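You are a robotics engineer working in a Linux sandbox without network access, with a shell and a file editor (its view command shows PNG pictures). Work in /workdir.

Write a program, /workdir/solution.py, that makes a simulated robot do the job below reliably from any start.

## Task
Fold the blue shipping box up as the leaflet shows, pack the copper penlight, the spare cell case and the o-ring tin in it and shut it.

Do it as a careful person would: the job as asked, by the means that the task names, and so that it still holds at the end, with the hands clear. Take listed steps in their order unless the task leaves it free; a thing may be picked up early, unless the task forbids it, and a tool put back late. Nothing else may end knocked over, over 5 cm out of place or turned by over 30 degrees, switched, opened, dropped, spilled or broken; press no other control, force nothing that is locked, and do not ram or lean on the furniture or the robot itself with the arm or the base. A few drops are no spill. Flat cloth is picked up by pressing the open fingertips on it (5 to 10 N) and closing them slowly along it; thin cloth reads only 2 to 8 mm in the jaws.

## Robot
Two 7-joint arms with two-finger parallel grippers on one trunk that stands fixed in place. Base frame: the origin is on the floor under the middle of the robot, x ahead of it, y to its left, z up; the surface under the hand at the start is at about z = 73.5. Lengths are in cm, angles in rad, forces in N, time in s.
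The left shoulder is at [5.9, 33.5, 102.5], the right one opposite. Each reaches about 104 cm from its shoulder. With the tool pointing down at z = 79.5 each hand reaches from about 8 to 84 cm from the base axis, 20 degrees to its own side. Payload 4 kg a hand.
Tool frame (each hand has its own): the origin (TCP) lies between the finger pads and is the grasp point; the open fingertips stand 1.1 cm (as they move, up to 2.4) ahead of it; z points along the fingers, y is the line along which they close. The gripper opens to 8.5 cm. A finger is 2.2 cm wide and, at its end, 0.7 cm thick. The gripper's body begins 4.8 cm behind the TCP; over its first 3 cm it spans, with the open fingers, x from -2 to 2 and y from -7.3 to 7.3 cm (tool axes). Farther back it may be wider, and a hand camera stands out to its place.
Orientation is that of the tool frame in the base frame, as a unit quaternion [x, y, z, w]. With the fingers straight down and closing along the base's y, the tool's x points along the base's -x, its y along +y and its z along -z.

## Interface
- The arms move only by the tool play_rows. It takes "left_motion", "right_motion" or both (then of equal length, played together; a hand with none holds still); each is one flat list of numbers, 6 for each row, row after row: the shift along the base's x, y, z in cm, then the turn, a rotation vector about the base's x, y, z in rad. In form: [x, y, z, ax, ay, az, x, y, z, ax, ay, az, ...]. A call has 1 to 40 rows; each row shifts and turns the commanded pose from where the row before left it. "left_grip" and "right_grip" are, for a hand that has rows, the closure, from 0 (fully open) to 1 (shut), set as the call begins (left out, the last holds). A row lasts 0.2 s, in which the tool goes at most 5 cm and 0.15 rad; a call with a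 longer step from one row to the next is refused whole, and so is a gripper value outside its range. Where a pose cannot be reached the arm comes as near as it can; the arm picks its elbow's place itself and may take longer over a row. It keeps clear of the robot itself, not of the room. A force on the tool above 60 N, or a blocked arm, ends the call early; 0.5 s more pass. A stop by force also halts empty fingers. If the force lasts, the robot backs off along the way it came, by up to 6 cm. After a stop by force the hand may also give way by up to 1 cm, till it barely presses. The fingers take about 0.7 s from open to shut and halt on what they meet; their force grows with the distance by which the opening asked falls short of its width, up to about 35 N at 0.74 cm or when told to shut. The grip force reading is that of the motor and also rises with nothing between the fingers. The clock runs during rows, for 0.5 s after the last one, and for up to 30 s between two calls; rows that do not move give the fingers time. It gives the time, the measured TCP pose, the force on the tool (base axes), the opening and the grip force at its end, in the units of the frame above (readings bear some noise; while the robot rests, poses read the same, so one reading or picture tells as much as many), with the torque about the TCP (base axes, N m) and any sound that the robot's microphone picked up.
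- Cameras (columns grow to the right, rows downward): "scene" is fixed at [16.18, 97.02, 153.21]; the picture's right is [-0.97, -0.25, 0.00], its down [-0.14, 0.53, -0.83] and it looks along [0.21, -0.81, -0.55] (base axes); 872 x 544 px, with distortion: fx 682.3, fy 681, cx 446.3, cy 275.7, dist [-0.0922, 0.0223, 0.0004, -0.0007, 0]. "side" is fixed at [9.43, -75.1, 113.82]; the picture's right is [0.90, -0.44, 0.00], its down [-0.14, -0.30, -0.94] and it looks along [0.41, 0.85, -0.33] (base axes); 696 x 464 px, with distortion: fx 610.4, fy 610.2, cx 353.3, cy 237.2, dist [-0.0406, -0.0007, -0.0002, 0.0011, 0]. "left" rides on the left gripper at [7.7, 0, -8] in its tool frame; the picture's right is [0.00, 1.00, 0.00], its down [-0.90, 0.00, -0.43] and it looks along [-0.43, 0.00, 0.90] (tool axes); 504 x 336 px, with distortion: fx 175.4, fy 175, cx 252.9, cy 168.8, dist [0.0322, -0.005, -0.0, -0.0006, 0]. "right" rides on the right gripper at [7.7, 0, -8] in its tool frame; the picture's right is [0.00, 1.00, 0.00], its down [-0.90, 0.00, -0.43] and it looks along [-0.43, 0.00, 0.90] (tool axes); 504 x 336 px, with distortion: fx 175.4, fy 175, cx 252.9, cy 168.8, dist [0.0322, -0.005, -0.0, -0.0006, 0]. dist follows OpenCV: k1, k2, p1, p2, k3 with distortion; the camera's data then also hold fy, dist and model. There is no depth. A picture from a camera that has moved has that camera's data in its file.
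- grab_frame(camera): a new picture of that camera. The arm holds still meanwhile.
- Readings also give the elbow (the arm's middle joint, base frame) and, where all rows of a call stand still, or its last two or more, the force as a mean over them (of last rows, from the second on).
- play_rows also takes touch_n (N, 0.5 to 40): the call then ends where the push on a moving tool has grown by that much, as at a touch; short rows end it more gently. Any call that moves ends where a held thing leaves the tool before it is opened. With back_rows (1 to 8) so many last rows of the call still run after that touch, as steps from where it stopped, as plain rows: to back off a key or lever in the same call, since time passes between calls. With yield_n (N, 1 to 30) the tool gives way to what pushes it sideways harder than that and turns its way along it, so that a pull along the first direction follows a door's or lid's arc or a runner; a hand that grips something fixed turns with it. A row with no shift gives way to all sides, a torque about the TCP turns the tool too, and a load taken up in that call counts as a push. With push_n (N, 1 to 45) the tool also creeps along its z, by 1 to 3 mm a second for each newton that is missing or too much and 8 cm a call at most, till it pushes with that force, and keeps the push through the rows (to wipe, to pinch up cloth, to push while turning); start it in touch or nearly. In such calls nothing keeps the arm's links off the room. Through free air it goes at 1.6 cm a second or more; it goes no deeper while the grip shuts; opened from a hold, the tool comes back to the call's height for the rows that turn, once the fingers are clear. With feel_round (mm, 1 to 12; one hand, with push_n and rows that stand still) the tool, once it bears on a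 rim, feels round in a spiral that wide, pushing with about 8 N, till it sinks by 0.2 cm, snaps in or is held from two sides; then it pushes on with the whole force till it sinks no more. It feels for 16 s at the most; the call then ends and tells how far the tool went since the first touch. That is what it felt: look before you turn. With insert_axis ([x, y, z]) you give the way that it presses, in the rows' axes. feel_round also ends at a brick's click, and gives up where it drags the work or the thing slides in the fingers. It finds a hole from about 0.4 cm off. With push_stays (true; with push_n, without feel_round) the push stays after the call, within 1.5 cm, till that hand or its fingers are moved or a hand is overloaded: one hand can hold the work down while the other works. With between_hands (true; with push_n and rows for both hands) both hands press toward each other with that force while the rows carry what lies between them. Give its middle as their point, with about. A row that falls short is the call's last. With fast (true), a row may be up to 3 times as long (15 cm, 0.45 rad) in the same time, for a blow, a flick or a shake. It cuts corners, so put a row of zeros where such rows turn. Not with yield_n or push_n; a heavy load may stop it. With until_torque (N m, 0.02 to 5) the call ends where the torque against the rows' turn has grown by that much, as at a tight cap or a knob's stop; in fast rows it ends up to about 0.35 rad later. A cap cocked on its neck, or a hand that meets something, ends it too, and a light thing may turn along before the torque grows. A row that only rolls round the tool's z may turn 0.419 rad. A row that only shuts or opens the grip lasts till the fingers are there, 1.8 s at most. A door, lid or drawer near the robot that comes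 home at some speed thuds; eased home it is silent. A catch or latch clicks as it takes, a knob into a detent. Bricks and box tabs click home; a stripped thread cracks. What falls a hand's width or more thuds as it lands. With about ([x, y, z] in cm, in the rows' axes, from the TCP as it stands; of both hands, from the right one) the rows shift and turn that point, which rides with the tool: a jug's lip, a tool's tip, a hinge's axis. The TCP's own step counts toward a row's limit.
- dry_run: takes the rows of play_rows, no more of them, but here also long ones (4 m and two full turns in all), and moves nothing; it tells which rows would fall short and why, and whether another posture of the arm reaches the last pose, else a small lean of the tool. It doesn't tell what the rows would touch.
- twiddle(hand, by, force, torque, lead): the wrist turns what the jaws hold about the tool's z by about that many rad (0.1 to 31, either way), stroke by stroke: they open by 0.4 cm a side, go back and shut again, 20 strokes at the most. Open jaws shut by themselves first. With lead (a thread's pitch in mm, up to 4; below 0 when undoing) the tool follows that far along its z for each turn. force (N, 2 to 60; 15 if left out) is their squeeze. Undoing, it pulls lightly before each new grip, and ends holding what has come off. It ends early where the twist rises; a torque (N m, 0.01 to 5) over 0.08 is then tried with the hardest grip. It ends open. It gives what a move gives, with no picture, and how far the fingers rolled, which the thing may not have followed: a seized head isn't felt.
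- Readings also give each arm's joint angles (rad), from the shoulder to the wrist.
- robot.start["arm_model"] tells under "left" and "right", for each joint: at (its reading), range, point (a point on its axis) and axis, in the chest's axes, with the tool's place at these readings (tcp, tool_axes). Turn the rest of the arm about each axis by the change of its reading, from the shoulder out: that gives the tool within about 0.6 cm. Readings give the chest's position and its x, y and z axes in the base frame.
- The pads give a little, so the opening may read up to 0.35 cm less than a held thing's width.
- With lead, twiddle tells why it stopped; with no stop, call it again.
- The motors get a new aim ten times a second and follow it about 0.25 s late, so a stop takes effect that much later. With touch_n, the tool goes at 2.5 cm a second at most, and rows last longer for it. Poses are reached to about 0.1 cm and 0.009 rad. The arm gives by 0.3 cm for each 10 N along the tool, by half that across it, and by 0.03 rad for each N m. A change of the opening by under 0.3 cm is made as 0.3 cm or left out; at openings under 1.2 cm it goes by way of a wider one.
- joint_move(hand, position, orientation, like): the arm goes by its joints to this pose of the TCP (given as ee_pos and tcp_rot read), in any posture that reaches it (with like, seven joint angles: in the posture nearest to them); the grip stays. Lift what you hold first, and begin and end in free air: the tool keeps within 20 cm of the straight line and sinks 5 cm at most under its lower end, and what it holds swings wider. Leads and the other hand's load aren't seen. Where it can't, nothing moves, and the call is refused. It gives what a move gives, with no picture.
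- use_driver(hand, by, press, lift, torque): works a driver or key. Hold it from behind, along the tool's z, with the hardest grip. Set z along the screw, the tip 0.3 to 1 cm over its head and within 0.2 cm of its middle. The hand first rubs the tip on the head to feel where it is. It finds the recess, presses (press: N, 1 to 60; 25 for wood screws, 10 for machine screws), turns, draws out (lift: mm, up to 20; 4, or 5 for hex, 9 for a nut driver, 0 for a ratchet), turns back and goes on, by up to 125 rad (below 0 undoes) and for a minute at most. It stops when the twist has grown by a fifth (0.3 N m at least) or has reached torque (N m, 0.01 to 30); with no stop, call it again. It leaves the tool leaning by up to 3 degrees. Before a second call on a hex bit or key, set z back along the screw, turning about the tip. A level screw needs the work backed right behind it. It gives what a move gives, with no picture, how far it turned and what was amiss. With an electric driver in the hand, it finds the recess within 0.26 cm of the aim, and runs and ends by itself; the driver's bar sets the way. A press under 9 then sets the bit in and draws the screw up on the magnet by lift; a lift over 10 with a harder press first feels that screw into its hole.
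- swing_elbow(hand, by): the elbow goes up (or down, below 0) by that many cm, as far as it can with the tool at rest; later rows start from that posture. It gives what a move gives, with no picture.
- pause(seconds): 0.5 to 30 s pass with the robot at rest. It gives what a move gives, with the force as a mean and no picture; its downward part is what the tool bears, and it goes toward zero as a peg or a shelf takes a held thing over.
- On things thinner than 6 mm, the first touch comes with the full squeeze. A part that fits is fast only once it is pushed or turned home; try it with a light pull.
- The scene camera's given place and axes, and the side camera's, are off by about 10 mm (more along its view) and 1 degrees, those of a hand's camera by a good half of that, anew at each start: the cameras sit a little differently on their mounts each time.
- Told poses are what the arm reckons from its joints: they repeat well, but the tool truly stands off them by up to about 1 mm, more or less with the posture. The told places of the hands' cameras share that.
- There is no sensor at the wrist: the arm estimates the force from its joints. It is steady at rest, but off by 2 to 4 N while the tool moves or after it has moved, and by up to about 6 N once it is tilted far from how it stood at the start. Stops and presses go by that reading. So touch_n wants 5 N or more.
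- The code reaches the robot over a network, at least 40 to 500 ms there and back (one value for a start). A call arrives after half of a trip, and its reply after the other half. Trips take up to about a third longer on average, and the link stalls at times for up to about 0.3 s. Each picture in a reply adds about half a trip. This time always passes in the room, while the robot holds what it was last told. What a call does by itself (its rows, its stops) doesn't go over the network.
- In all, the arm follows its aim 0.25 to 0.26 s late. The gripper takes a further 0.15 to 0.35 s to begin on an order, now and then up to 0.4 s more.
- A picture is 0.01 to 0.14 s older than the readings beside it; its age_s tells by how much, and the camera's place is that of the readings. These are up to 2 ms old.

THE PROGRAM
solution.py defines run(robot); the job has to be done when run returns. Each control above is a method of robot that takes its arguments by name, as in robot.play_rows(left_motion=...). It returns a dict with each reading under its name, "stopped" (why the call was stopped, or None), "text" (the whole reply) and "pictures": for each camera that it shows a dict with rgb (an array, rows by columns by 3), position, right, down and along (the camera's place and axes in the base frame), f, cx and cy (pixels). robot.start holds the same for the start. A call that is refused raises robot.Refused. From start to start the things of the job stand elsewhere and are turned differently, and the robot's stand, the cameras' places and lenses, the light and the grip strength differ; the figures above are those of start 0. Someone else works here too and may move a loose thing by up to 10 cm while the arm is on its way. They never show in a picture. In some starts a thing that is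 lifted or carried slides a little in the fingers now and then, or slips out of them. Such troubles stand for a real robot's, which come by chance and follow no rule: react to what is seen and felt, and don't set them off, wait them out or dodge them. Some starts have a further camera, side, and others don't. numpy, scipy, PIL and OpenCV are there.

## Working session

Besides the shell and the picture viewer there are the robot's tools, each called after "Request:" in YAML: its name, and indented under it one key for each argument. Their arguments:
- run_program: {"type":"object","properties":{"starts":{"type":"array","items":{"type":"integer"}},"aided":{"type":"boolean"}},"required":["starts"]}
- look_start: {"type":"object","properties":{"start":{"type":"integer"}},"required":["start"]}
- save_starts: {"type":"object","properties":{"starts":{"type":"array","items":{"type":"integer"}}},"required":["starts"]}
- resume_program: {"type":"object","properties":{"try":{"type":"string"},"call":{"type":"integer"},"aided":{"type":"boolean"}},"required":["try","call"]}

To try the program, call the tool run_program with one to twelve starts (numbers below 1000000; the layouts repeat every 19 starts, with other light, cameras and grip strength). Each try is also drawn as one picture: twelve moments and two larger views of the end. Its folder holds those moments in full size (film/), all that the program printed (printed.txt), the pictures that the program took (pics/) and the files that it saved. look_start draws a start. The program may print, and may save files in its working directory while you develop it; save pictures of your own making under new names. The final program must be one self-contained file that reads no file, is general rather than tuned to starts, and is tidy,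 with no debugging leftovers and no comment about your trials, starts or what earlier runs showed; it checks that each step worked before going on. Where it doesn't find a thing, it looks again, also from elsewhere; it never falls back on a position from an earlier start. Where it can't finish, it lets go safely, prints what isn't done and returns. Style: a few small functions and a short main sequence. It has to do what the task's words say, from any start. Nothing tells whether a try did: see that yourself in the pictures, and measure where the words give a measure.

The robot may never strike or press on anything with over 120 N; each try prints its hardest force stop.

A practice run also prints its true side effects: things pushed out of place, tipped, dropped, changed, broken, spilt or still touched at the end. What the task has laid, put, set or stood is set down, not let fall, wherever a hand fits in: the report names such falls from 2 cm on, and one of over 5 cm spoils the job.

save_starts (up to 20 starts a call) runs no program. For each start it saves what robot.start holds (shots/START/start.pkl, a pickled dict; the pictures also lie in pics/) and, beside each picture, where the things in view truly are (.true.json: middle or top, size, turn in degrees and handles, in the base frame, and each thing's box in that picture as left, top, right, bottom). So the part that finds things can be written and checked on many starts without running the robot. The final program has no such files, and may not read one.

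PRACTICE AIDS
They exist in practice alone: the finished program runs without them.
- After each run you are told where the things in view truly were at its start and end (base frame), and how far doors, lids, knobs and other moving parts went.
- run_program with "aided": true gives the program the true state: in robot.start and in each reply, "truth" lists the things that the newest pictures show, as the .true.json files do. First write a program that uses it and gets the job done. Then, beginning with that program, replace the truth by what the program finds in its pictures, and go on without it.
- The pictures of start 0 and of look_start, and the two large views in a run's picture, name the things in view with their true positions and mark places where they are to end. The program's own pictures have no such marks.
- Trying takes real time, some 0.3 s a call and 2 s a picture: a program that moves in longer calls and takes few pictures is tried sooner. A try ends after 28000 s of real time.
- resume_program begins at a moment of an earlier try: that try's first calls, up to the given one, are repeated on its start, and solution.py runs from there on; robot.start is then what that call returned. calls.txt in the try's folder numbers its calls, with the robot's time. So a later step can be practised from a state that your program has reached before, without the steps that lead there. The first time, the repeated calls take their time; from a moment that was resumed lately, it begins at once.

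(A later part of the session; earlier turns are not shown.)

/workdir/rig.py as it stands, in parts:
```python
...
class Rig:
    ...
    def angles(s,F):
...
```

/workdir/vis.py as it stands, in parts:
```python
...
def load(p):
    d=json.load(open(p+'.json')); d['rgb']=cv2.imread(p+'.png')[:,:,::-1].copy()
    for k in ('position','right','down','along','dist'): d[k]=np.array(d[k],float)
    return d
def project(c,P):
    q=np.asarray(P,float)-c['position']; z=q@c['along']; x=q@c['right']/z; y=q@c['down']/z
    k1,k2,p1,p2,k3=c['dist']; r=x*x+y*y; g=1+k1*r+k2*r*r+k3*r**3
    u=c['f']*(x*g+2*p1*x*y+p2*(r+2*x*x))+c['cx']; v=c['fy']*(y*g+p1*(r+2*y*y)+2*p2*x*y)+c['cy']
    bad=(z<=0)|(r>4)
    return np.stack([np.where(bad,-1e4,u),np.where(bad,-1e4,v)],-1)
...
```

```bash
cd /workdir && cat geo.py vis.py t_ortho.py crop.py last.sh mont.py && python3 geo.py && ls runs | tail -30 && ls runs/033_start0 runs/033_start0/pics && cat shots/0/pics/000_scene.true.json | head -c 2500
```

```text
import json,sys,glob,pickle,numpy as np
from collections import defaultdict
parts=defaultdict(list); others=defaultdict(list)
for s in range(19):
    seen={}
    for f in sorted(glob.glob(f'shots/{s}/pics/*.true.json')):
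        for t in json.load(open(f))['things']:
            seen.setdefault(t['name'],t)
    d=pickle.load(open(f'shots/{s}/start.pkl','rb'))
    b=seen.get('blue shipping box')
    g=lambda n:(seen[n]['centre'],seen[n]['yaw']) if n in seen else None
    print(s,b['centre'],b['yaw'],b['size'],g('copper penlight'),g('spare cell case'),g('o-ring tin'),d['left_ee_pos'],d['right_ee_pos'],d['chest position'])
    a=np.radians(b['yaw']+90); R=np.array([[np.cos(a),np.sin(a),0],[-np.sin(a),np.cos(a),0],[0,0,1]]); c=np.array(b['centre'])
    for n,t in seen.items():
        if 'pivot' in t and 'shipping' in n:
            parts[n].append(np.r_[R@(t['centre']-c),R@(t['pivot']-c),R@t['axis'],R@(np.array(t.get('handles',[c])[0])-c),t['shut_open']])
        elif 'inside' in n: parts[n].append(np.r_[R@(t['top']-c),t['size']])
        elif 'centre' in t: others[n].append(t['centre'])
np.set_printoptions(precision=2,suppress=True,linewidth=200)
for n,v in sorted(parts.items()): print(n,len(v),np.mean(v,0),np.std(v,0).max().round(2))
for n,v in sorted(others.items()): print(n,len(v),np.min(v,0),np.max(v,0))
import json,cv2,numpy as np
def load(p):
    d=json.load(open(p+'.json')); d['rgb']=cv2.imread(p+'.png')[:,:,::-1].copy()
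    for k in ('position','right','down','along','dist'): d[k]=np.array(d[k],float)
    return d
def project(c,P):
    q=np.asarray(P,float)-c['position']; z=q@c['along']; x=q@c['right']/z; y=q@c['down']/z
    k1,k2,p1,p2,k3=c['dist']; r=x*x+y*y; g=1+k1*r+k2*r*r+k3*r**3
    u=c['f']*(x*g+2*p1*x*y+p2*(r+2*x*x))+c['cx']; v=c['fy']*(y*g+p1*(r+2*y*y)+2*p2*x*y)+c['cy']
    bad=(z<=0)|(r>4)
    return np.stack([np.where(bad,-1e4,u),np.where(bad,-1e4,v)],-1)
def ortho(c,ctr,yaw,xr,yr,z,s):
    X,Y=np.meshgrid(np.arange(xr[0],xr[1],1/s),np.arange(yr[1],yr[0],-1/s))
    ca,sa=np.cos(yaw),np.sin(yaw)
    P=np.stack([ctr[0]+ca*X-sa*Y,ctr[1]+sa*X+ca*Y,X*0+z],-1)
    uv=project(c,P).astype(np.float32)
    return cv2.remap(c['rgb'],uv[...,0],uv[...,1],cv2.INTER_CUBIC)
import sys,glob,cv2,numpy as np
from vis import *
rows=[]
for d in sys.argv[1:]:
    fs=[f[:-4] for f in sorted(glob.glob(f'runs/{d}/pics/*.png')) if '000_' not in f]
    ims=[np.rot90(ortho(load(f),(0,0),0,(8,92),(-48,44),73.5,4)) for f in fs[:4]]
    rows.append(np.hstack(ims))
cv2.imwrite('/tmp/m.png',np.vstack(rows)[:,:,::-1])
import sys,glob
from PIL import Image
d=sorted(glob.glob('/workdir/runs/*'))[-1]
n=int(sys.argv[1]); box=tuple(map(int,sys.argv[2:6])); sc=float(sys.argv[6])
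fs=sorted(glob.glob(d+'/pics/*scene.png'))[-n:]
ims=[Image.open(f).crop(box) for f in fs]; ims=[m.resize((int(m.width*sc),int(m.height*sc)),Image.LANCZOS) for m in ims]
W=Image.new('RGB',(sum(m.width for m in ims),ims[0].height))
for i,m in enumerate(ims): W.paste(m,(i*m.width,0))
W.save('/tmp/m.png')
#!/bin/bash
ls -d /workdir/runs/* | tail -${1:-1}
import sys
from PIL import Image
# usage: mont.py out cols scale rot files...
out,cols,sc,rot=sys.argv[1],int(sys.argv[2]),float(sys.argv[3]),int(sys.argv[4])
ims=[Image.open(f).convert('RGB') for f in sys.argv[5:]]
ims=[m.rotate(rot,expand=True).resize((int(m.width*sc),int(m.height*sc)),Image.LANCZOS) for m in ims]
w=max(m.width for m in ims);h=max(m.height for m in ims)
W=Image.new('RGB',(w*cols,h*((len(ims)+cols-1)//cols)))
for i,m in enumerate(ims): W.paste(m,(i%cols*w,i//cols*h))
W.save(out)
0 [45.1, 3.6, 73.6] -109.0 [18.3, 12.3, 0.3] ([46.0, 21.4, 74.5], 96.0) ([56.2, -19.9, 74.4], 113.0) ([32.2, -21.8, 74.4], 18.0) [49.21, 23.0, 99.0] [48.96, -23.62, 103.1] [0.0, 0.01, 102.48]
1 [40.0, 2.0, 73.6] -66.0 [18.3, 12.3, 0.3] ([50.3, 24.7, 74.5], -78.0) ([54.3, -20.0, 74.4], -41.0) ([34.1, -19.3, 74.4], 94.0) [48.9, 23.78, 102.2] [42.94, -16.49, 107.43] [-0.0, -0.03, 102.48]
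2 [45.0, 3.7, 73.6] -72.0 [18.3, 12.3, 0.3] ([53.7, 27.1, 74.5], -29.0) ([52.5, -16.0, 74.4], -167.0) ([31.8, -19.7, 74.4], 166.0) [50.79, 19.3, 100.71] [50.72, -19.49, 102.51] [0.0, -0.01, 102.48]
3 [46.7, -9.8, 73.6] 77.0 [18.3, 12.3, 0.3] ([43.6, 12.9, 74.5], -69.0) ([52.5, -34.3, 74.4], -34.0) ([29.0, -25.6, 74.4], -114.0) [45.69, 5.15, 96.87] [55.33, -51.12, 100.72] [0.0, -0.0, 102.48]
4 [46.2, 1.9, 73.6] -94.0 [18.3, 12.3, 0.3] ([34.2, 19.3, 74.5], -62.0) ([56.2, -22.8, 74.4], -79.0) ([38.6, -18.1, 74.4], 132.0) [52.07, 15.53, 101.95] [41.68, -19.3, 107.58] [-0.01, 0.01, 102.49]
5 [42.8, -4.8, 73.6] -75.0 [18.3, 12.3, 0.3] ([61.4, 18.0, 74.5], -121.0) ([61.1, -19.6, 74.4], -129.0) ([51.7, -23.5, 74.4], 76.0) [50.81, 19.38, 97.06] [51.9, -34.52, 100.19] [0.01, 0.01, 102.49]
6 [50.8, 3.2, 73.6] -123.0 [18.3, 12.3, 0.3] ([56.7, 22.5, 74.5], 31.0) ([55.0, -21.2, 74.4], 101.0) ([69.7, -28.1, 74.4], 164.0) [51.19, 18.17, 100.01] [50.69, -19.61, 104.24] [0.01, 0.0, 102.48]
7 [44.4, -1.7, 73.6] -91.0 [18.3, 12.3, 0.3] ([54.6, 16.9, 74.5], 6.0) ([58.6, -24.8, 74.4], -50.0) ([32.0, -28.5, 74.4], -46.0) [51.99, 15.65, 103.36] [44.97, -30.49, 104.85] [-0.01, 0.0, 102.48]
8 [36.0, 1.2, 73.6] -93.0 [18.3, 12.3, 0.3] ([51.9, 26.6, 74.5], -28.0) ([53.7, -16.6, 74.4], 51.0) ([25.7, -17.3, 74.4], -113.0) [51.22, 18.26, 104.76] [43.33, -15.32, 106.61] [0.02, 0.01, 102.46]
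9 [48.8, 2.3, 73.6] -72.0 [18.3, 12.3, 0.3] ([53.4, 26.4, 74.5], -86.0) ([64.1, -13.0, 74.4], 112.0) ([50.8, -17.8, 74.4], 175.0) [47.79, 25.9, 102.08] [43.66, -14.69, 105.38] [0.02, 0.01, 102.47]
10 [54.1, -3.5, 73.6] -117.0 [18.3, 12.3, 0.3] ([71.9, 15.4, 74.5], 86.0) ([59.8, -27.7, 74.4], 5.0) ([44.6, -29.4, 74.4], 175.0) [44.22, 12.56, 105.14] [53.4, -32.91, 100.91] [-0.0, -0.01, 102.48]
11 [46.7, -9.4, 73.6] 75.0 [18.3, 12.3, 0.3] ([42.5, 16.3, 74.5], 45.0) ([29.9, -27.8, 74.4], 31.0) ([44.6, -31.7, 74.4], -63.0) [53.48, 9.5, 100.71] [46.86, -34.24, 106.18] [-0.0, -0.0, 102.48]
12 [39.1, -7.1, 73.6] -76.0 [18.3, 12.3, 0.3] ([54.5, 17.1, 74.5], 33.0) ([48.7, -28.3, 74.4], 86.0) ([36.9, -32.1, 74.4], 95.0) [53.8, 7.44, 104.92] [57.08, -49.0, 97.01] [0.02, -0.01, 102.48]
13 [45.5, -3.1, 73.6] -75.0 [18.3, 12.3, 0.3] ([55.4, 25.0, 74.5], -53.0) ([65.4, -18.7, 74.4], 68.0) ([55.7, -20.3, 74.4], 172.0) [49.71, 21.95, 102.26] [48.15, -25.16, 103.56] [0.0, 0.01, 102.48]
14 [39.2, -6.4, 73.6] -98.0 [18.3, 12.3, 0.3] ([50.5, 16.9, 74.5], -148.0) ([54.3, -27.3, 74.4], 165.0) ([44.1, -28.3, 74.4], -64.0) [44.64, 11.13, 103.49] [50.49, -42.15, 96.92] [0.0, 0.01, 102.47]
15 [48.5, 2.0, 73.6] 18.0 [18.3, 12.3, 0.3] ([65.0, 16.0, 74.5], -124.0) ([66.4, -12.3, 74.4], -20.0) ([67.8, 3.2, 74.4], 121.0) [49.41, 22.67, 97.47] [51.9, -16.2, 97.43] [0.02, 0.0, 102.47]
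16 [46.3, -13.0, 73.6] -88.0 [18.3, 12.3, 0.3] ([58.1, 13.2, 74.5], 47.0) ([56.7, -32.1, 74.4], 148.0) ([28.9, -30.0, 74.4], 0.0) [58.68, 6.21, 104.69] [59.46, -47.06, 97.38] [-0.0, 0.01, 102.47]
17 [39.6, -3.8, 73.6] -68.0 [18.3, 12.3, 0.3] ([54.3, 19.6, 74.5], 146.0) ([55.6, -20.8, 74.4], -2.0) ([44.6, -24.3, 74.4], 58.0) [51.1, 18.56, 100.36] [47.18, -26.99, 103.52] [-0.01, -0.01, 102.47]
18 [39.3, 0.1, 73.6] -63.0 [18.3, 12.3, 0.3] ([61.5, 28.0, 74.5], -140.0) ([44.8, -17.4, 74.4], -114.0) ([63.5, -16.1, 74.4], 56.0) [48.32, 24.82, 99.72] [47.88, -25.77, 102.57] [0.01, 0.03, 102.47]
blue shipping box back wall 6 [ 8.56  0.    0.    6.14  0.01  0.    0.   -1.    0.    0.    0.    0.   90.    0.  ] 0.04
blue shipping box front wall 4 [-8.59  0.01  0.   -6.17  0.02  0.   -0.    1.    0.    0.    0.    0.   90.    0.  ] 0.06
blue shipping box inner wall 3 [-13.97  -0.     0.   -11.61  -0.04   0.    -0.     1.     0.   -15.58  -0.01   0.    90.     0.  ] 0.07
blue shipping box inside 19 [ 0.18 -0.01  0.2  15.6   8.6 ] 0.05
blue shipping box left back ear 15 [ 8.55 11.52  0.    5.86 11.61  0.   -0.   -1.    0.   10.6  10.56  0.   90.    0.  ] 0.06
blue shipping box left front ear 7 [ -8.71  11.56   0.    -5.78  11.64   0.     0.     1.     0.   -10.99  10.63   0.    90.     0.  ] 0.06
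blue shipping box left lid wing 12 [16.93 10.42  0.   16.67  8.65  0.    1.   -0.    0.   18.06 11.85  0.   90.    0.  ] 0.06
blue shipping box left side 11 [ 0.03 11.57  0.    0.01  9.15  0.    1.   -0.    0.    0.    0.    0.   90.    0.  ] 0.05
blue shipping box lid 7 [16.64 -0.03  0.   10.96 -0.03  0.   -0.   -1.    0.    0.    0.    0.   90.    0.  ] 0.06
blue shipping box lid flap 4 [24.22 -0.06  0.   22.27 -0.05  0.   -0.   -1.    0.   25.47 -0.07  0.   90.    0.  ] 0.07
blue shipping box right back ear 6 [  8.53 -11.54   0.     5.82 -11.64   0.     0.    -1.     0.    10.6  -11.14   0.    90.     0.  ] 0.08
blue shipping box right front ear 6 [ -8.8  -11.52   0.    -5.87 -11.6    0.     0.     1.     0.   -11.05 -11.09   0.    90.     0.  ] 0.06
blue shipping box right lid wing 5 [ 16.88 -10.49   0.    16.63  -8.72   0.    -1.     0.     0.    18.05 -11.94   0.    90.     0.  ] 0.08
blue shipping box right side 10 [ -0.02 -11.56   0.    -0.01  -9.15   0.    -1.     0.     0.     0.     0.     0.    90.     0.  ] 0.07
blue shipping box wall top 3 [-11.3    0.     0.   -10.95   0.02   0.    -0.     1.     0.     0.     0.     0.    90.     0.  ] 0.09
blue shipping box 19 [ 36.  -13.   73.6] [54.1  3.7 73.6]
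burnt board 14 [ 50.5 -46.5  74.9] [ 65.5 -31.5  74.9]
cell block 1 [45.5 45.  74.6] [45.5 45.  74.6]
copper penlight 19 [34.2 12.9 74.5] [71.9 28.  74.5]
cover pane 5 [ 41.5 -65.   80.4] [ 46.5 -55.   80.4]
front frame 5 [ 41.5 -65.   81.1] [ 46.5 -55.   81.1]
fuse stand 10 [45.5 29.5 74.2] [55.5 39.5 74.2]
lamp thumb nut 12 [ 41.5 -60.   82.3] [ 56.5 -45.   82.3]
leaflet 4 [ 72.4 -65.   86.8] [77.4  3.9 86.8]
new board 3 [ 46.5 -65.   77.5] [ 46.5 -60.   77.5]
o-ring tin 19 [ 25.7 -32.1  74.4] [69.7  3.2 74.4]
pack cell 12 [32.6 30.8 77.1] [47.6 40.8 77.1]
reflector block 3 [ 46.5 -65.   79.2] [ 46.5 -60.   79.2]
ribbed parts rest 11 [ 45.  -46.5  74.1] [ 55.  -31.5  74.1]
spacer plate 3 [ 46.5 -65.   78. ] [ 46.5 -60.   78. ]
spacer sleeve 1 [46.  41.5 75.8] [46.  41.5 75.8]
spare cell case 19 [ 29.9 -34.3  74.4] [ 66.4 -12.3  74.4]
yellow fuse 15 [45.5 24.5 75.6] [60.5 39.5 75.6]
011_start7
012_start7
013_start7
014_start7
015_start7
016_start7
017_start7
018_start7
019_start7
020_start7
021_start7
022_start7
023_start7
024_start7
025_start7
026_start7
027_start7
028_start7
029_start7
030_start7
031_start7
032_start7
033_start0
033_start1
033_start10
033_start15
033_start2
033_start3
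033_start6
033_start8
runs/033_start0:
calls.txt
film
film.png
log.txt
pics
printed.txt
solution.py

runs/033_start0/pics:
000_left.json
000_left.png
000_right.json
000_right.png
000_scene.json
000_scene.png
000_side.json
000_side.png
003_left.json
003_left.png
006_left.json
006_left.png
008_left.json
008_left.png
012_right.json
012_right.png
015_right.json
015_right.png
017_right.json
017_right.png
{"time_s": 0.0, "things": [{"name": "blue shipping box", "centre": [45.1, 3.6, 73.6], "size": [18.3, 12.3, 0.3], "yaw": -109.0, "tilt": 0, "foot_top_z": [73.5, 73.8], "box": [366, 303, 478, 380]}, {"name": "copper penlight", "centre": [46.0, 21.4, 74.5], "size": [2.3, 9.4, 2.0], "yaw": 96.0, "tilt": 0, "foot_top_z": [73.5, 75.5], "box": [359, 392, 417, 410]}, {"name": "blue shipping box inside", "top": [45.3, 3.5, 73.8], "size": [15.6, 8.6], "yaw": -109.0}, {"name": "spare cell case", "centre": [56.2, -19.9, 74.4], "size": [4.0, 7.2, 1.9], "yaw": 113.0, "tilt": 0, "foot_top_z": [73.5, 75.4], "box": [386, 253, 421, 271]}, {"name": "o-ring tin", "centre": [32.2, -21.8, 74.4], "size": [4.9, 4.9, 1.8], "yaw": 18.0, "tilt": 0, "foot_top_z": [73.5, 75.3], "box": [504, 262, 527, 281]}, {"name": "yellow fuse", "centre": [50.5, 34.5, 75.6], "size": [2.9, 0.9, 3.0], "yaw": -90.0, "tilt": 0, "foot_top_z": [74.1, 77.1], "box": [325, 435, 339, 459]}, {"name": "blue shipping box left side", "centre": [48.9, 14.5, 73.6], "moves": "turns", "axis": [0.95, -0.33, 0.0], "pivot": [48.1, 12.2, 73.6], "now": 0.0, "shut_open": [90.0, 0.0], "box": [350, 354, 420, 395]}, {"name": "blue shipping box left front ear", "centre": [40.6, 17.3, 73.6], "handles": [[38.2, 17.2, 73.6]], "moves": "turns", "axis": [0.33, 0.95, 0.0], "pivot": [43.4, 16.4, 73.6], "now": -0.0, "shut_open": [90.0, 0.0], "box": [405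, 379, 448, 405]}, {"name": "fuse stand", "centre": [50.5, 34.5, 74.2], "size": [4.8, 3.6, 1.5], "yaw": -90.0, "tilt": 0, "foot_top_z": [73.5, 75.0], "box": [316, 443, 350, 473]}, {"name": "pack cell", "centre": [37.6, 35.8, 77.1], "size": [1.8, 1.8, 6.5], "yaw": -90.0, "tilt": 0, "foot_top_z": [73.9, 80.4], "box": [404, 445, 418, 477]}, {"name": "blue shipping box left back ear", "centre": [57.0, 11.7, 73.6], "handles": [[58.6, 10.1, 73.6]], "moves": "turns", "axis": [-0.33, -0.95, 0.0], "pivot": [54.4, 12.6, 73.6], "now": 0.0, "shut_open": [90.0, 0.0], "box": [331, 345, 366, 368]}, {"name": "pack cell", "centre": [33.4, 35.8, 77.1], "size": [1.8, 1.8, 6.5], "yaw": -90.0, "tilt": 180, "foot_top_z": [73.9, 80.4], "box": [432, 450, 446, 483]}, {"name": "spacer sleeve", "centre": [46.0, 41.5, 75.8], "size": [1.6, 1.6, 4.6], "yaw": -90.0, "tilt": 0, "foot_top_z": [73.5, 78.1], "box": [335, 475, 350, 506]}, {"name": "pack cell", "centre": [37.6, 40.0, 77.1], "size": [1.8, 1.8, 6.5], "yaw": -90.0, "tilt": 0, "foot_top_z": [73.9, 80.4], "box": [394, 468, 410, 501]}, {"name": "burnt board", "c
```

View /workdir/start0/pics/000_scene.png

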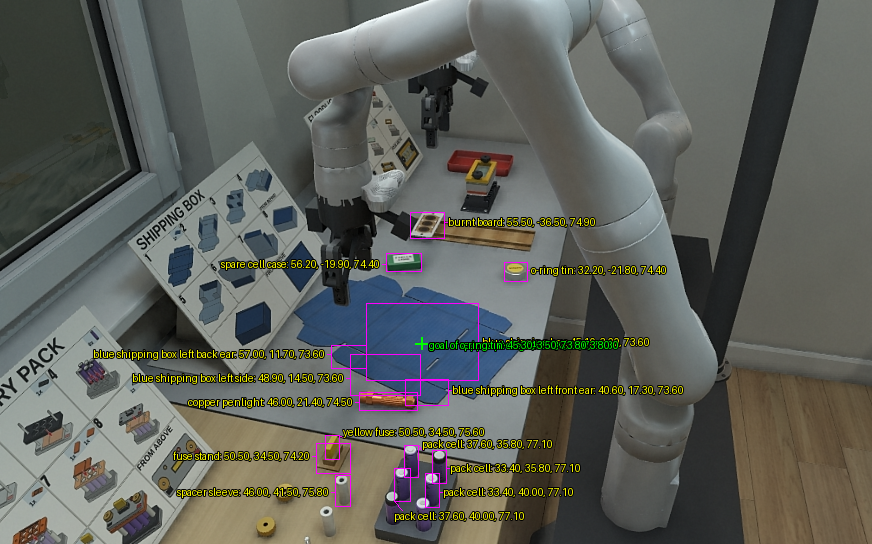

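```bash
cd /workdir && python3 mont.py /tmp/m.png 3 1 0 runs/033_start0/pics/00[368]_left.png runs/033_start0/pics/01*_right.png
```

```text
(no output)
```

View /tmp/m.png

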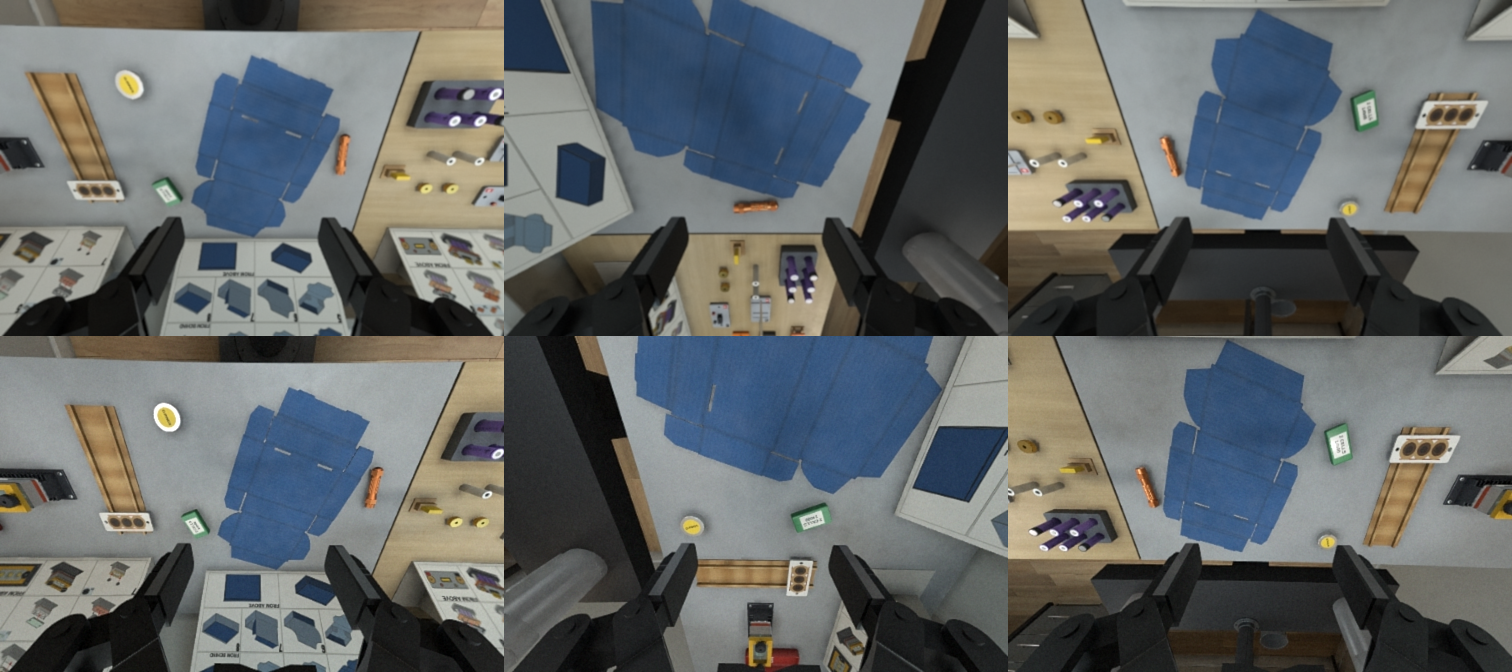

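```bash
cd /workdir && mkdir -p src && cat > src/a_card.py <<'EOF'
"""Fold a flat mailer box, pack three things in it and shut it.

Lengths are in cm and angles in degrees. The work frame lies on the table under the
middle of the box's floor: x points to the lid, y to the robot's side of the box, z up.
"""
import cv2
import numpy as np
from scipy import ndimage
from scipy.optimize import least_squares
from scipy.spatial.transform import Rotation

TABLE = 73.5
CARD = 0.3
NEAR, FAR = 1, -1


class Failed(Exception):
    """A step did not work."""


def cos(angle):
    return np.cos(np.radians(angle))


def sin(angle):
    return np.sin(np.radians(angle))


def wrap(angle, span=360):
    return (angle + span / 2) % span - span / 2


def turn(vector):
    return Rotation.from_rotvec(vector, degrees=True).as_matrix()


def axes(heading, mirror=1):
    return turn([0, 0, heading]) * [1, mirror, 1]


# ---------------------------------------------------------------- the card

def panel(parent, hinge, outward, corners):
    """A panel's parent, its hinge and points round its rim on the flat blank."""
    ring = np.array(corners + corners[:1], float)
    rim = np.vstack([np.linspace(a, b, int(np.linalg.norm(b - a) / 0.5) + 1, endpoint=False)
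                     for a, b in zip(ring, ring[1:])])
    points = np.vstack([np.c_[rim, np.full(len(rim), z)] for z in (0, CARD)])
    return parent, np.array([*hinge, CARD / 2]), np.array([outward[1], -outward[0], 0]), points


def make_panels():
    def both(*half):
        return [*half, *[(x, -y) for x, y in reversed(half)]]

    panels = {
        'floor': panel(None, (0, 0), (1, 0), both((-6.15, 9.15), (6.15, 9.15))),
        'front': panel('floor', (-6.15, 0), (-1, 0), both((-6.15, 9.3), (-10.95, 9.3))),
        'top': panel('front', (-10.95, 0), (-1, 0), both((-10.95, 8.9), (-11.61, 8.9))),
        'inner': panel('top', (-11.61, 0), (-1, 0), both((-11.61, 8.9), (-16.33, 8.7))),
        'back': panel('floor', (6.15, 0), (1, 0), both((6.15, 9.3), (10.95, 9.3))),
        'lid': panel('back', (10.95, 0), (1, 0), both((10.95, 8.9), (22.27, 8.9))),
        'flap': panel('lid', (22.27, 0), (1, 0), both((22.27, 8.3), (26.27, 7.2)))}
    for s in (NEAR, FAR):
        def half(*corners):
            return [(x, s * y) for x, y in corners]

        panels['side', s] = panel('floor', (0, s * 9.15), (0, s), half((-5.83, 9.15), (-5.83, 14), (5.83, 14), (5.83, 9.15)))
        panels['tab', s] = panel('inner', (-16.33, 0), (-1, 0), half((-16.3, 3.3), (-16.6, 3.3), (-16.6, 6.8), (-16.3, 6.8)))
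        panels['wing', s] = panel('lid', (0, s * 8.68), (0, s), half(
            (11.6, 8.68), (12.1, 10.2), (13.0, 11.5), (14.2, 12.4), (15.7, 12.71), (19.9, 12.71), (21.5, 8.68)))
        for e, end in ((-1, 11.7), (1, 11.25)):
            panels['ear', s, e] = panel(('side', s), (e * 5.83, 0), (e, 0), half(
                (e * 5.83, 9.4), (e * 5.83, 13.8), (e * (end - 2), 13.8), (e * end, 12.8), (e * end, 9.4)))
    return panels


PANELS = make_panels()


def card_points(pose, angles, mirror=1):
    """The rim points of each panel in the base frame; pose is x, y and heading."""
    frames, out = {None: (axes(pose[2], mirror), np.array([*pose[:2], TABLE]))}, []
    for name, (parent, hinge, axis, points) in PANELS.items():
        R, t = frames[parent]
        folded = R @ turn(axis * angles.get(name, 0))
        frames[name] = folded, t + (R - folded) @ hinge
        out.append(points @ folded.T + frames[name][1])
    return out
EOF
cat > t1.py <<'EOF'
import sys,glob,json
sys.path.insert(0,'src')
from a_card import *
from vis import *
import pickle
d=pickle.load(open('shots/0/start.pkl','rb'))
print({k:(v if not hasattr(v,'shape') else v.shape) for k,v in d['pictures']['left'].items()})
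# colour statistics
for s in (0,1,2,3,6,8,10,15):
    b=[t for f in glob.glob(f'shots/{s}/pics/*.true.json') for t in json.load(open(f))['things'] if t['name']=='blue shipping box'][0]
    pose=(b['centre'][0],b['centre'][1],b['yaw']+90)
    for f in sorted(glob.glob(f'runs/033_start{s}/pics/*.png')):
        if '003_' in f or '012_' in f or '011_' in f:
            c=load(f[:-4])
            A=axes(pose[2]); o=np.array([*pose[:2],TABLE])
            def col(pts):
                uv=project(c,np.array(pts)@A.T+o).round().astype(int); 
                px=np.concatenate([c['rgb'][v-2:v+3,u-2:u+3].reshape(-1,3) for u,v in uv]); return np.median(px,0),px.std(0).round(1)
            print(s,f[-13:-4],*col([(0,0,0),(2,3,0),(15,0,0)]),*col([(-16,14,0),(-16,-14,0),(23,13,0),(23,-13,0)]))
EOF
python3 t1.py
```

```text
{'position': (3,), 'right': (3,), 'down': (3,), 'along': (3,), 'f': 175.4, 'cx': 252.9, 'cy': 168.8, 'fy': 175.0, 'dist': (5,), 'model': 'radial', 'age_s': 0.084, 'rgb': (336, 504, 3)}
0 /003_left [ 58.  86. 121.] [1.2 1.2 2.2] [147.  153.5 155. ] [15.8 16.7 17.4]
0 012_right [ 60.  92. 133.] [2.3 2.  2.5] [154.5 163.  162.5] [20.3 21.3 22.1]
1 /003_left [ 52.  78. 111.] [1.6 1.4 2.3] [133. 136. 135.] [7.6 7.6 7.9]
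1 012_right [ 49.  73. 105.] [2.6 2.8 3.3] [110. 113. 111.] [7.  7.  7.1]
2 /003_left [ 60.  91. 128.] [3.1 3.2 3.7] [148.  155.  155.5] [24.4 26.  26.3]
2 012_right [ 49.  75. 109.] [2.2 1.6 1.7] [114. 119. 120.] [ 9.6 10.3 11.4]
3 /003_left [ 56.  85. 124.] [4.3 6.  8.9] [146.  153.5 157. ] [18.1 19.3 20.7]
3 012_right [ 55.  87. 130.] [3.6 5.4 7.9] [137.5 146.  149.5] [26.  27.8 29.3]
6 /003_left [ 57.  84. 119.] [3.1 3.6 4.7] [129.5 134.  133. ] [16.7 16.9 17.3]
6 012_right [ 64.  99. 141.] [3.4 4.  5.1] [152.5 162.  161.5] [23.1 24.6 25.2]
8 /003_left [ 50.  75. 108.] [1.9 1.6 1.7] [129.5 132.5 132. ] [54.5 56.6 57.2]
8 012_right [ 51.  76. 105.] [2.5 1.9 2.1] [121.  122.5 114.5] [47.7 48.4 46. ]
10 /003_left [ 94. 140. 193.] [4.1 4.9 6.2] [157.5 162.5 158.5] [78.3 83.3 84.5]
10 012_right [ 61.  91. 130.] [2.8 3.7 4.7] [133.  138.5 139. ] [26.3 29.1 31.6]
15 /003_left [ 51.  77. 109.] [1.7 1.5 1.8] [121.  129.  125.5] [33.7 21.8 31. ]
15 012_right [ 54.  88. 131.] [2.1 2.3 3. ] [128. 141. 146.] [24.3 18.9 24.5]
```

```bash
cd /workdir && cat > src/b_view.py <<'EOF'


# ---------------------------------------------------------------- pictures

FINE = 3


class View:
    """A picture with its camera; mount is that camera's shared correction (shift, turn)."""

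    def __init__(self, picture, mount):
        self.data, self.mount = picture, mount
        self.axes = np.array([picture[key] for key in ('right', 'down', 'along')])
        rgb = picture['rgb'].astype(np.float32)
        grey = rgb[(np.ptp(rgb, axis=2) < 0.22 * rgb.max(2)) & (rgb.min(2) > 60) & (rgb.max(2) < 250)]
        cast = np.median(grey / grey[:, 1:2], axis=0) if len(grey) > 500 else 1
        self.rgb = rgb / cast
        self.blue, self.known, self.distance = self.segment()

    def segment(self):
        """Where the card is, where no finger hides it, and the signed distance to its edge."""
        r, g, b = cv2.split(cv2.GaussianBlur(self.rgb, (0, 0), 0.8))
        core = cv2.erode(((b > 1.45 * r + 3) & (g > 1.15 * r)).astype(np.float32), np.ones((3, 3)))
        weight = cv2.GaussianBlur(core, (0, 0), 2)
        level = cv2.GaussianBlur(core * (b - r), (0, 0), 2) / (weight + 1e-6)
        share = np.where(weight > 0.01, (b - r) / (level + 1e-6), 0)
        fine = cv2.resize(np.maximum(share, core * 0.6), None, fx=FINE, fy=FINE) > 0.5
        inside, outside = (cv2.distanceTransform(m.astype(np.uint8), cv2.DIST_L2, 5) for m in (fine, ~fine))
        distance = cv2.GaussianBlur(np.where(fine, 0.5 - inside, outside - 0.5), (0, 0), 1.5) / FINE
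        dark = (g < 0.8 * np.median(g[core > 0] if core.any() else g)) & (b < 1.35 * r + 3)
        dark = cv2.dilate(cv2.erode(dark.astype(np.uint8), np.ones((4, 4))), np.ones((11, 11)))
        return fine[1::FINE, 1::FINE], dark == 0, distance

    def project(self, points):
        q = ((points - self.data['position']) @ self.axes.T - self.mount[:3]) @ turn(self.mount[3:])
        x, y = np.moveaxis(q[..., :2] / np.maximum(q[..., 2:], 0.2), -1, 0)
        k1, k2, p1, p2, k3 = self.data.get('dist', np.zeros(5))
        r = np.minimum(x * x + y * y, 3.2)
        gain = 1 + r * (k1 + r * (k2 + r * k3)) + np.clip(2 * (p1 * y + p2 * x), -0.01, 0.01)
        return np.stack([self.data['f'] * (x * gain + p2 * r) + self.data['cx'],
                         self.data.get('fy', self.data['f']) * (y * gain + p1 * r) + self.data['cy']], -1)

    def draw(self, bodies, scale=1):
        """The mask of some convex bodies."""
        mask = np.zeros(np.multiply(self.blue.shape, scale), np.uint8)
        for points in bodies:
            pixels = ((self.project(points) + 0.5) * scale - 0.5) * 8
            cv2.fillConvexPoly(mask, cv2.convexHull(pixels.round().astype(np.int32)), 1, shift=3)
        return mask

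    def outline(self, bodies):
        """Which of the bodies' points lie in sight on their common outline."""
        pixels = self.project(np.vstack(bodies))
        inner = cv2.erode(cv2.dilate(self.draw(bodies, FINE), np.ones((9, 9))), np.ones((11, 11)))
        return (sample(inner, pixels, FINE) < 0.5) & (sample(self.known[3:-3, 3:-3], pixels - 3) > 0.9)

    def misses(self, points):
        return sample(self.distance, self.project(points), FINE, 'nearest')

    def match(self, bodies):
        """How many more card pixels than other pixels the bodies cover."""
        covered = self.blue[(self.draw(bodies) > 0) & self.known]
        return 2 * np.count_nonzero(covered) - covered.size


def sample(image, pixels, scale=1, mode='constant'):
    where = np.moveaxis((pixels[..., ::-1] + 0.5) * scale - 0.5, -1, 0)
    return ndimage.map_coordinates(image, where, float, order=1, mode=mode)


def fit_outline(views, shape, start, spread):
    """Fit shape(values) to the card's edge in the views; gives the values and the share of edge met."""
    values = start = np.array(start, float)
    for reach in (6, 2, 0.7, 0.5):
        chosen = [view.outline(shape(values)) for view in views]

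        def misses(trial):
            points = np.vstack(shape(trial))
            return np.concatenate([view.misses(points[c]) for view, c in zip(views, chosen)])

        values = least_squares(lambda v: np.r_[misses(v), (v - start) / spread], values, loss='cauchy',
                               f_scale=reach, x_scale=spread, ftol=1e-4, max_nfev=15).x
    met = np.abs(misses(values)) < 1.5
    return values, met.sum() / max(met.size, 40)
EOF
cat > dev.py <<'EOF'
import sys,glob,json,time,os
src=''.join(open(f).read() for f in sorted(glob.glob('/workdir/src/[a-y]_*.py')))
exec(compile(src,'core','exec'))
from vis import load
np.set_printoptions(precision=2,suppress=True,linewidth=200)
def truth0(s):
    T={}
    for f in glob.glob(f'/workdir/shots/{s%19}/pics/*.true.json'):
        for t in json.load(open(f))['things']: T[t['name']]=t
    return T
def overlay(v,bodies,sc=2):
    im=cv2.resize(v.data['rgb'],None,fx=sc,fy=sc,interpolation=cv2.INTER_CUBIC)
    k=cv2.resize(v.known.astype(np.uint8),None,fx=sc,fy=sc)==0
    im[k]=im[k]*.7+np.array([50,0,0])
    d=cv2.resize(v.distance,im.shape[1::-1])<0
    cs,_=cv2.findContours(d.astype(np.uint8),cv2.RETR_LIST,cv2.CHAIN_APPROX_NONE); cv2.drawContours(im,cs,-1,(255,255,0),1)
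    c=v.outline(bodies); P=np.vstack(bodies)
    for p,m in zip(v.project(P[c]),v.misses(P[c])):
        cv2.circle(im,tuple((((p+.5)*sc-.5)*8).astype(int).tolist()),12,(0,255,0) if abs(m)<1.5 else (255,0,0),-1,cv2.LINE_AA,3)
    return im
def show(ims,cols=2):
    ims=list(ims)
    while len(ims)%cols: ims.append(ims[0]*0)
    cv2.imwrite('/tmp/m.png',np.vstack([np.hstack(ims[i:i+cols]) for i in range(0,len(ims),cols)])[:,:,::-1])
EOF
cat > t2.py <<'EOF'
from dev import *
acc=[];al=[]
for s in (0,1,2,6,8,10,15):
    b=truth0(s)['blue shipping box']; pose=np.array([*b['centre'][:2],b['yaw']+90])
    mounts={'left':np.zeros(6),'right':np.zeros(6)}
    t=time.time()
    V=[View(load(f[:-4]),mounts[f.split('_')[-1][:-4]]) for f in sorted(glob.glob(f'runs/033_start{s}/pics/*.png')) if '000_' not in f]
    t1=time.time()
    def shape(v):
        mounts['left'][:]=v[3:9]; mounts['right'][:]=v[9:]; return card_points(v[:3],{})
    v,q=fit_outline(V,shape,np.r_[pose+[.5,-.5,2],np.zeros(12)],np.r_[10,10,30,[1,1,1,1,1,1]*2])
    print(s,v[:3]-pose,v[3:],round(q,3),round(t1-t,1),round(time.time()-t1,1))
    B=shape(v)
    X,Y=np.meshgrid(np.arange(-18,28,.03),np.arange(15.5,-15.5,-.03))
    Pw=np.stack([X,Y,X*0+.3],-1)@axes(v[2]).T+[*v[:2],TABLE]
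    for w in V:
        uv=w.project(Pw).astype(np.float32)
        im=cv2.remap(w.rgb,uv[...,0],uv[...,1],cv2.INTER_CUBIC); k=cv2.remap(w.known.astype(np.float32),uv[...,0],uv[...,1],cv2.INTER_LINEAR)>.99
        if not acc: acc=[im*0,k*0.]
        acc[0]+=im*k[...,None]; acc[1]+=k
im=np.clip(acc[0]/acc[1][...,None]*1.4,0,255).astype(np.uint8)
for n,(p,h,a,P) in PANELS.items():
    P=P[:len(P)//2]
    cv2.polylines(im,[(np.c_[(P[:,0]+18)/.03,(15.5-P[:,1])/.03]*8).astype(np.int32)],True,(255,0,0),1,cv2.LINE_AA,3)
show([im],1)
EOF
python3 t2.py
```

```text
0 [ 0.02 -0.21  0.05] [-0.16 -0.39  0.3   0.3   0.56 -0.42 -0.78 -0.09  0.23 -0.43  0.31 -0.64] 0.939 0.4 0.3
1 [-0.03 -0.04 -0.02] [ 0.86 -0.72  1.07  0.04 -0.59 -0.96  0.17  0.07 -0.15  0.33 -0.86 -0.62] 0.936 0.4 0.3
2 [-0.02 -0.02  0.15] [-0.08  0.08  0.5   0.34  0.33 -0.84  0.64  0.04  0.6   0.15 -0.05  0.13] 0.941 0.4 0.3
6 [ 0.06 -0.01  0.17] [ 0.4   0.1   0.7   0.24  0.43 -0.07  0.6   0.25  0.66  0.3  -0.1  -0.39] 0.951 0.4 0.3
8 [ 0.08 -0.11  0.05] [ 0.9  -0.02 -0.98  0.43 -0.07  0.01  0.39 -0.36 -0.1  -0.11 -0.05  0.65] 0.937 0.4 0.3
10 [ 0.07 -0.09 -0.25] [-0.05  0.05 -0.97  0.23 -0.26 -0.41 -0.07 -0.35  0.85  0.11  0.36  0.12] 0.945 0.4 0.3
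15 [0.01 0.21 0.02] [-0.77 -0.02 -0.84 -0.33  0.13 -0.08  0.2   0.48  0.98 -0.29  0.21  0.07] 0.954 0.4 0.3
```

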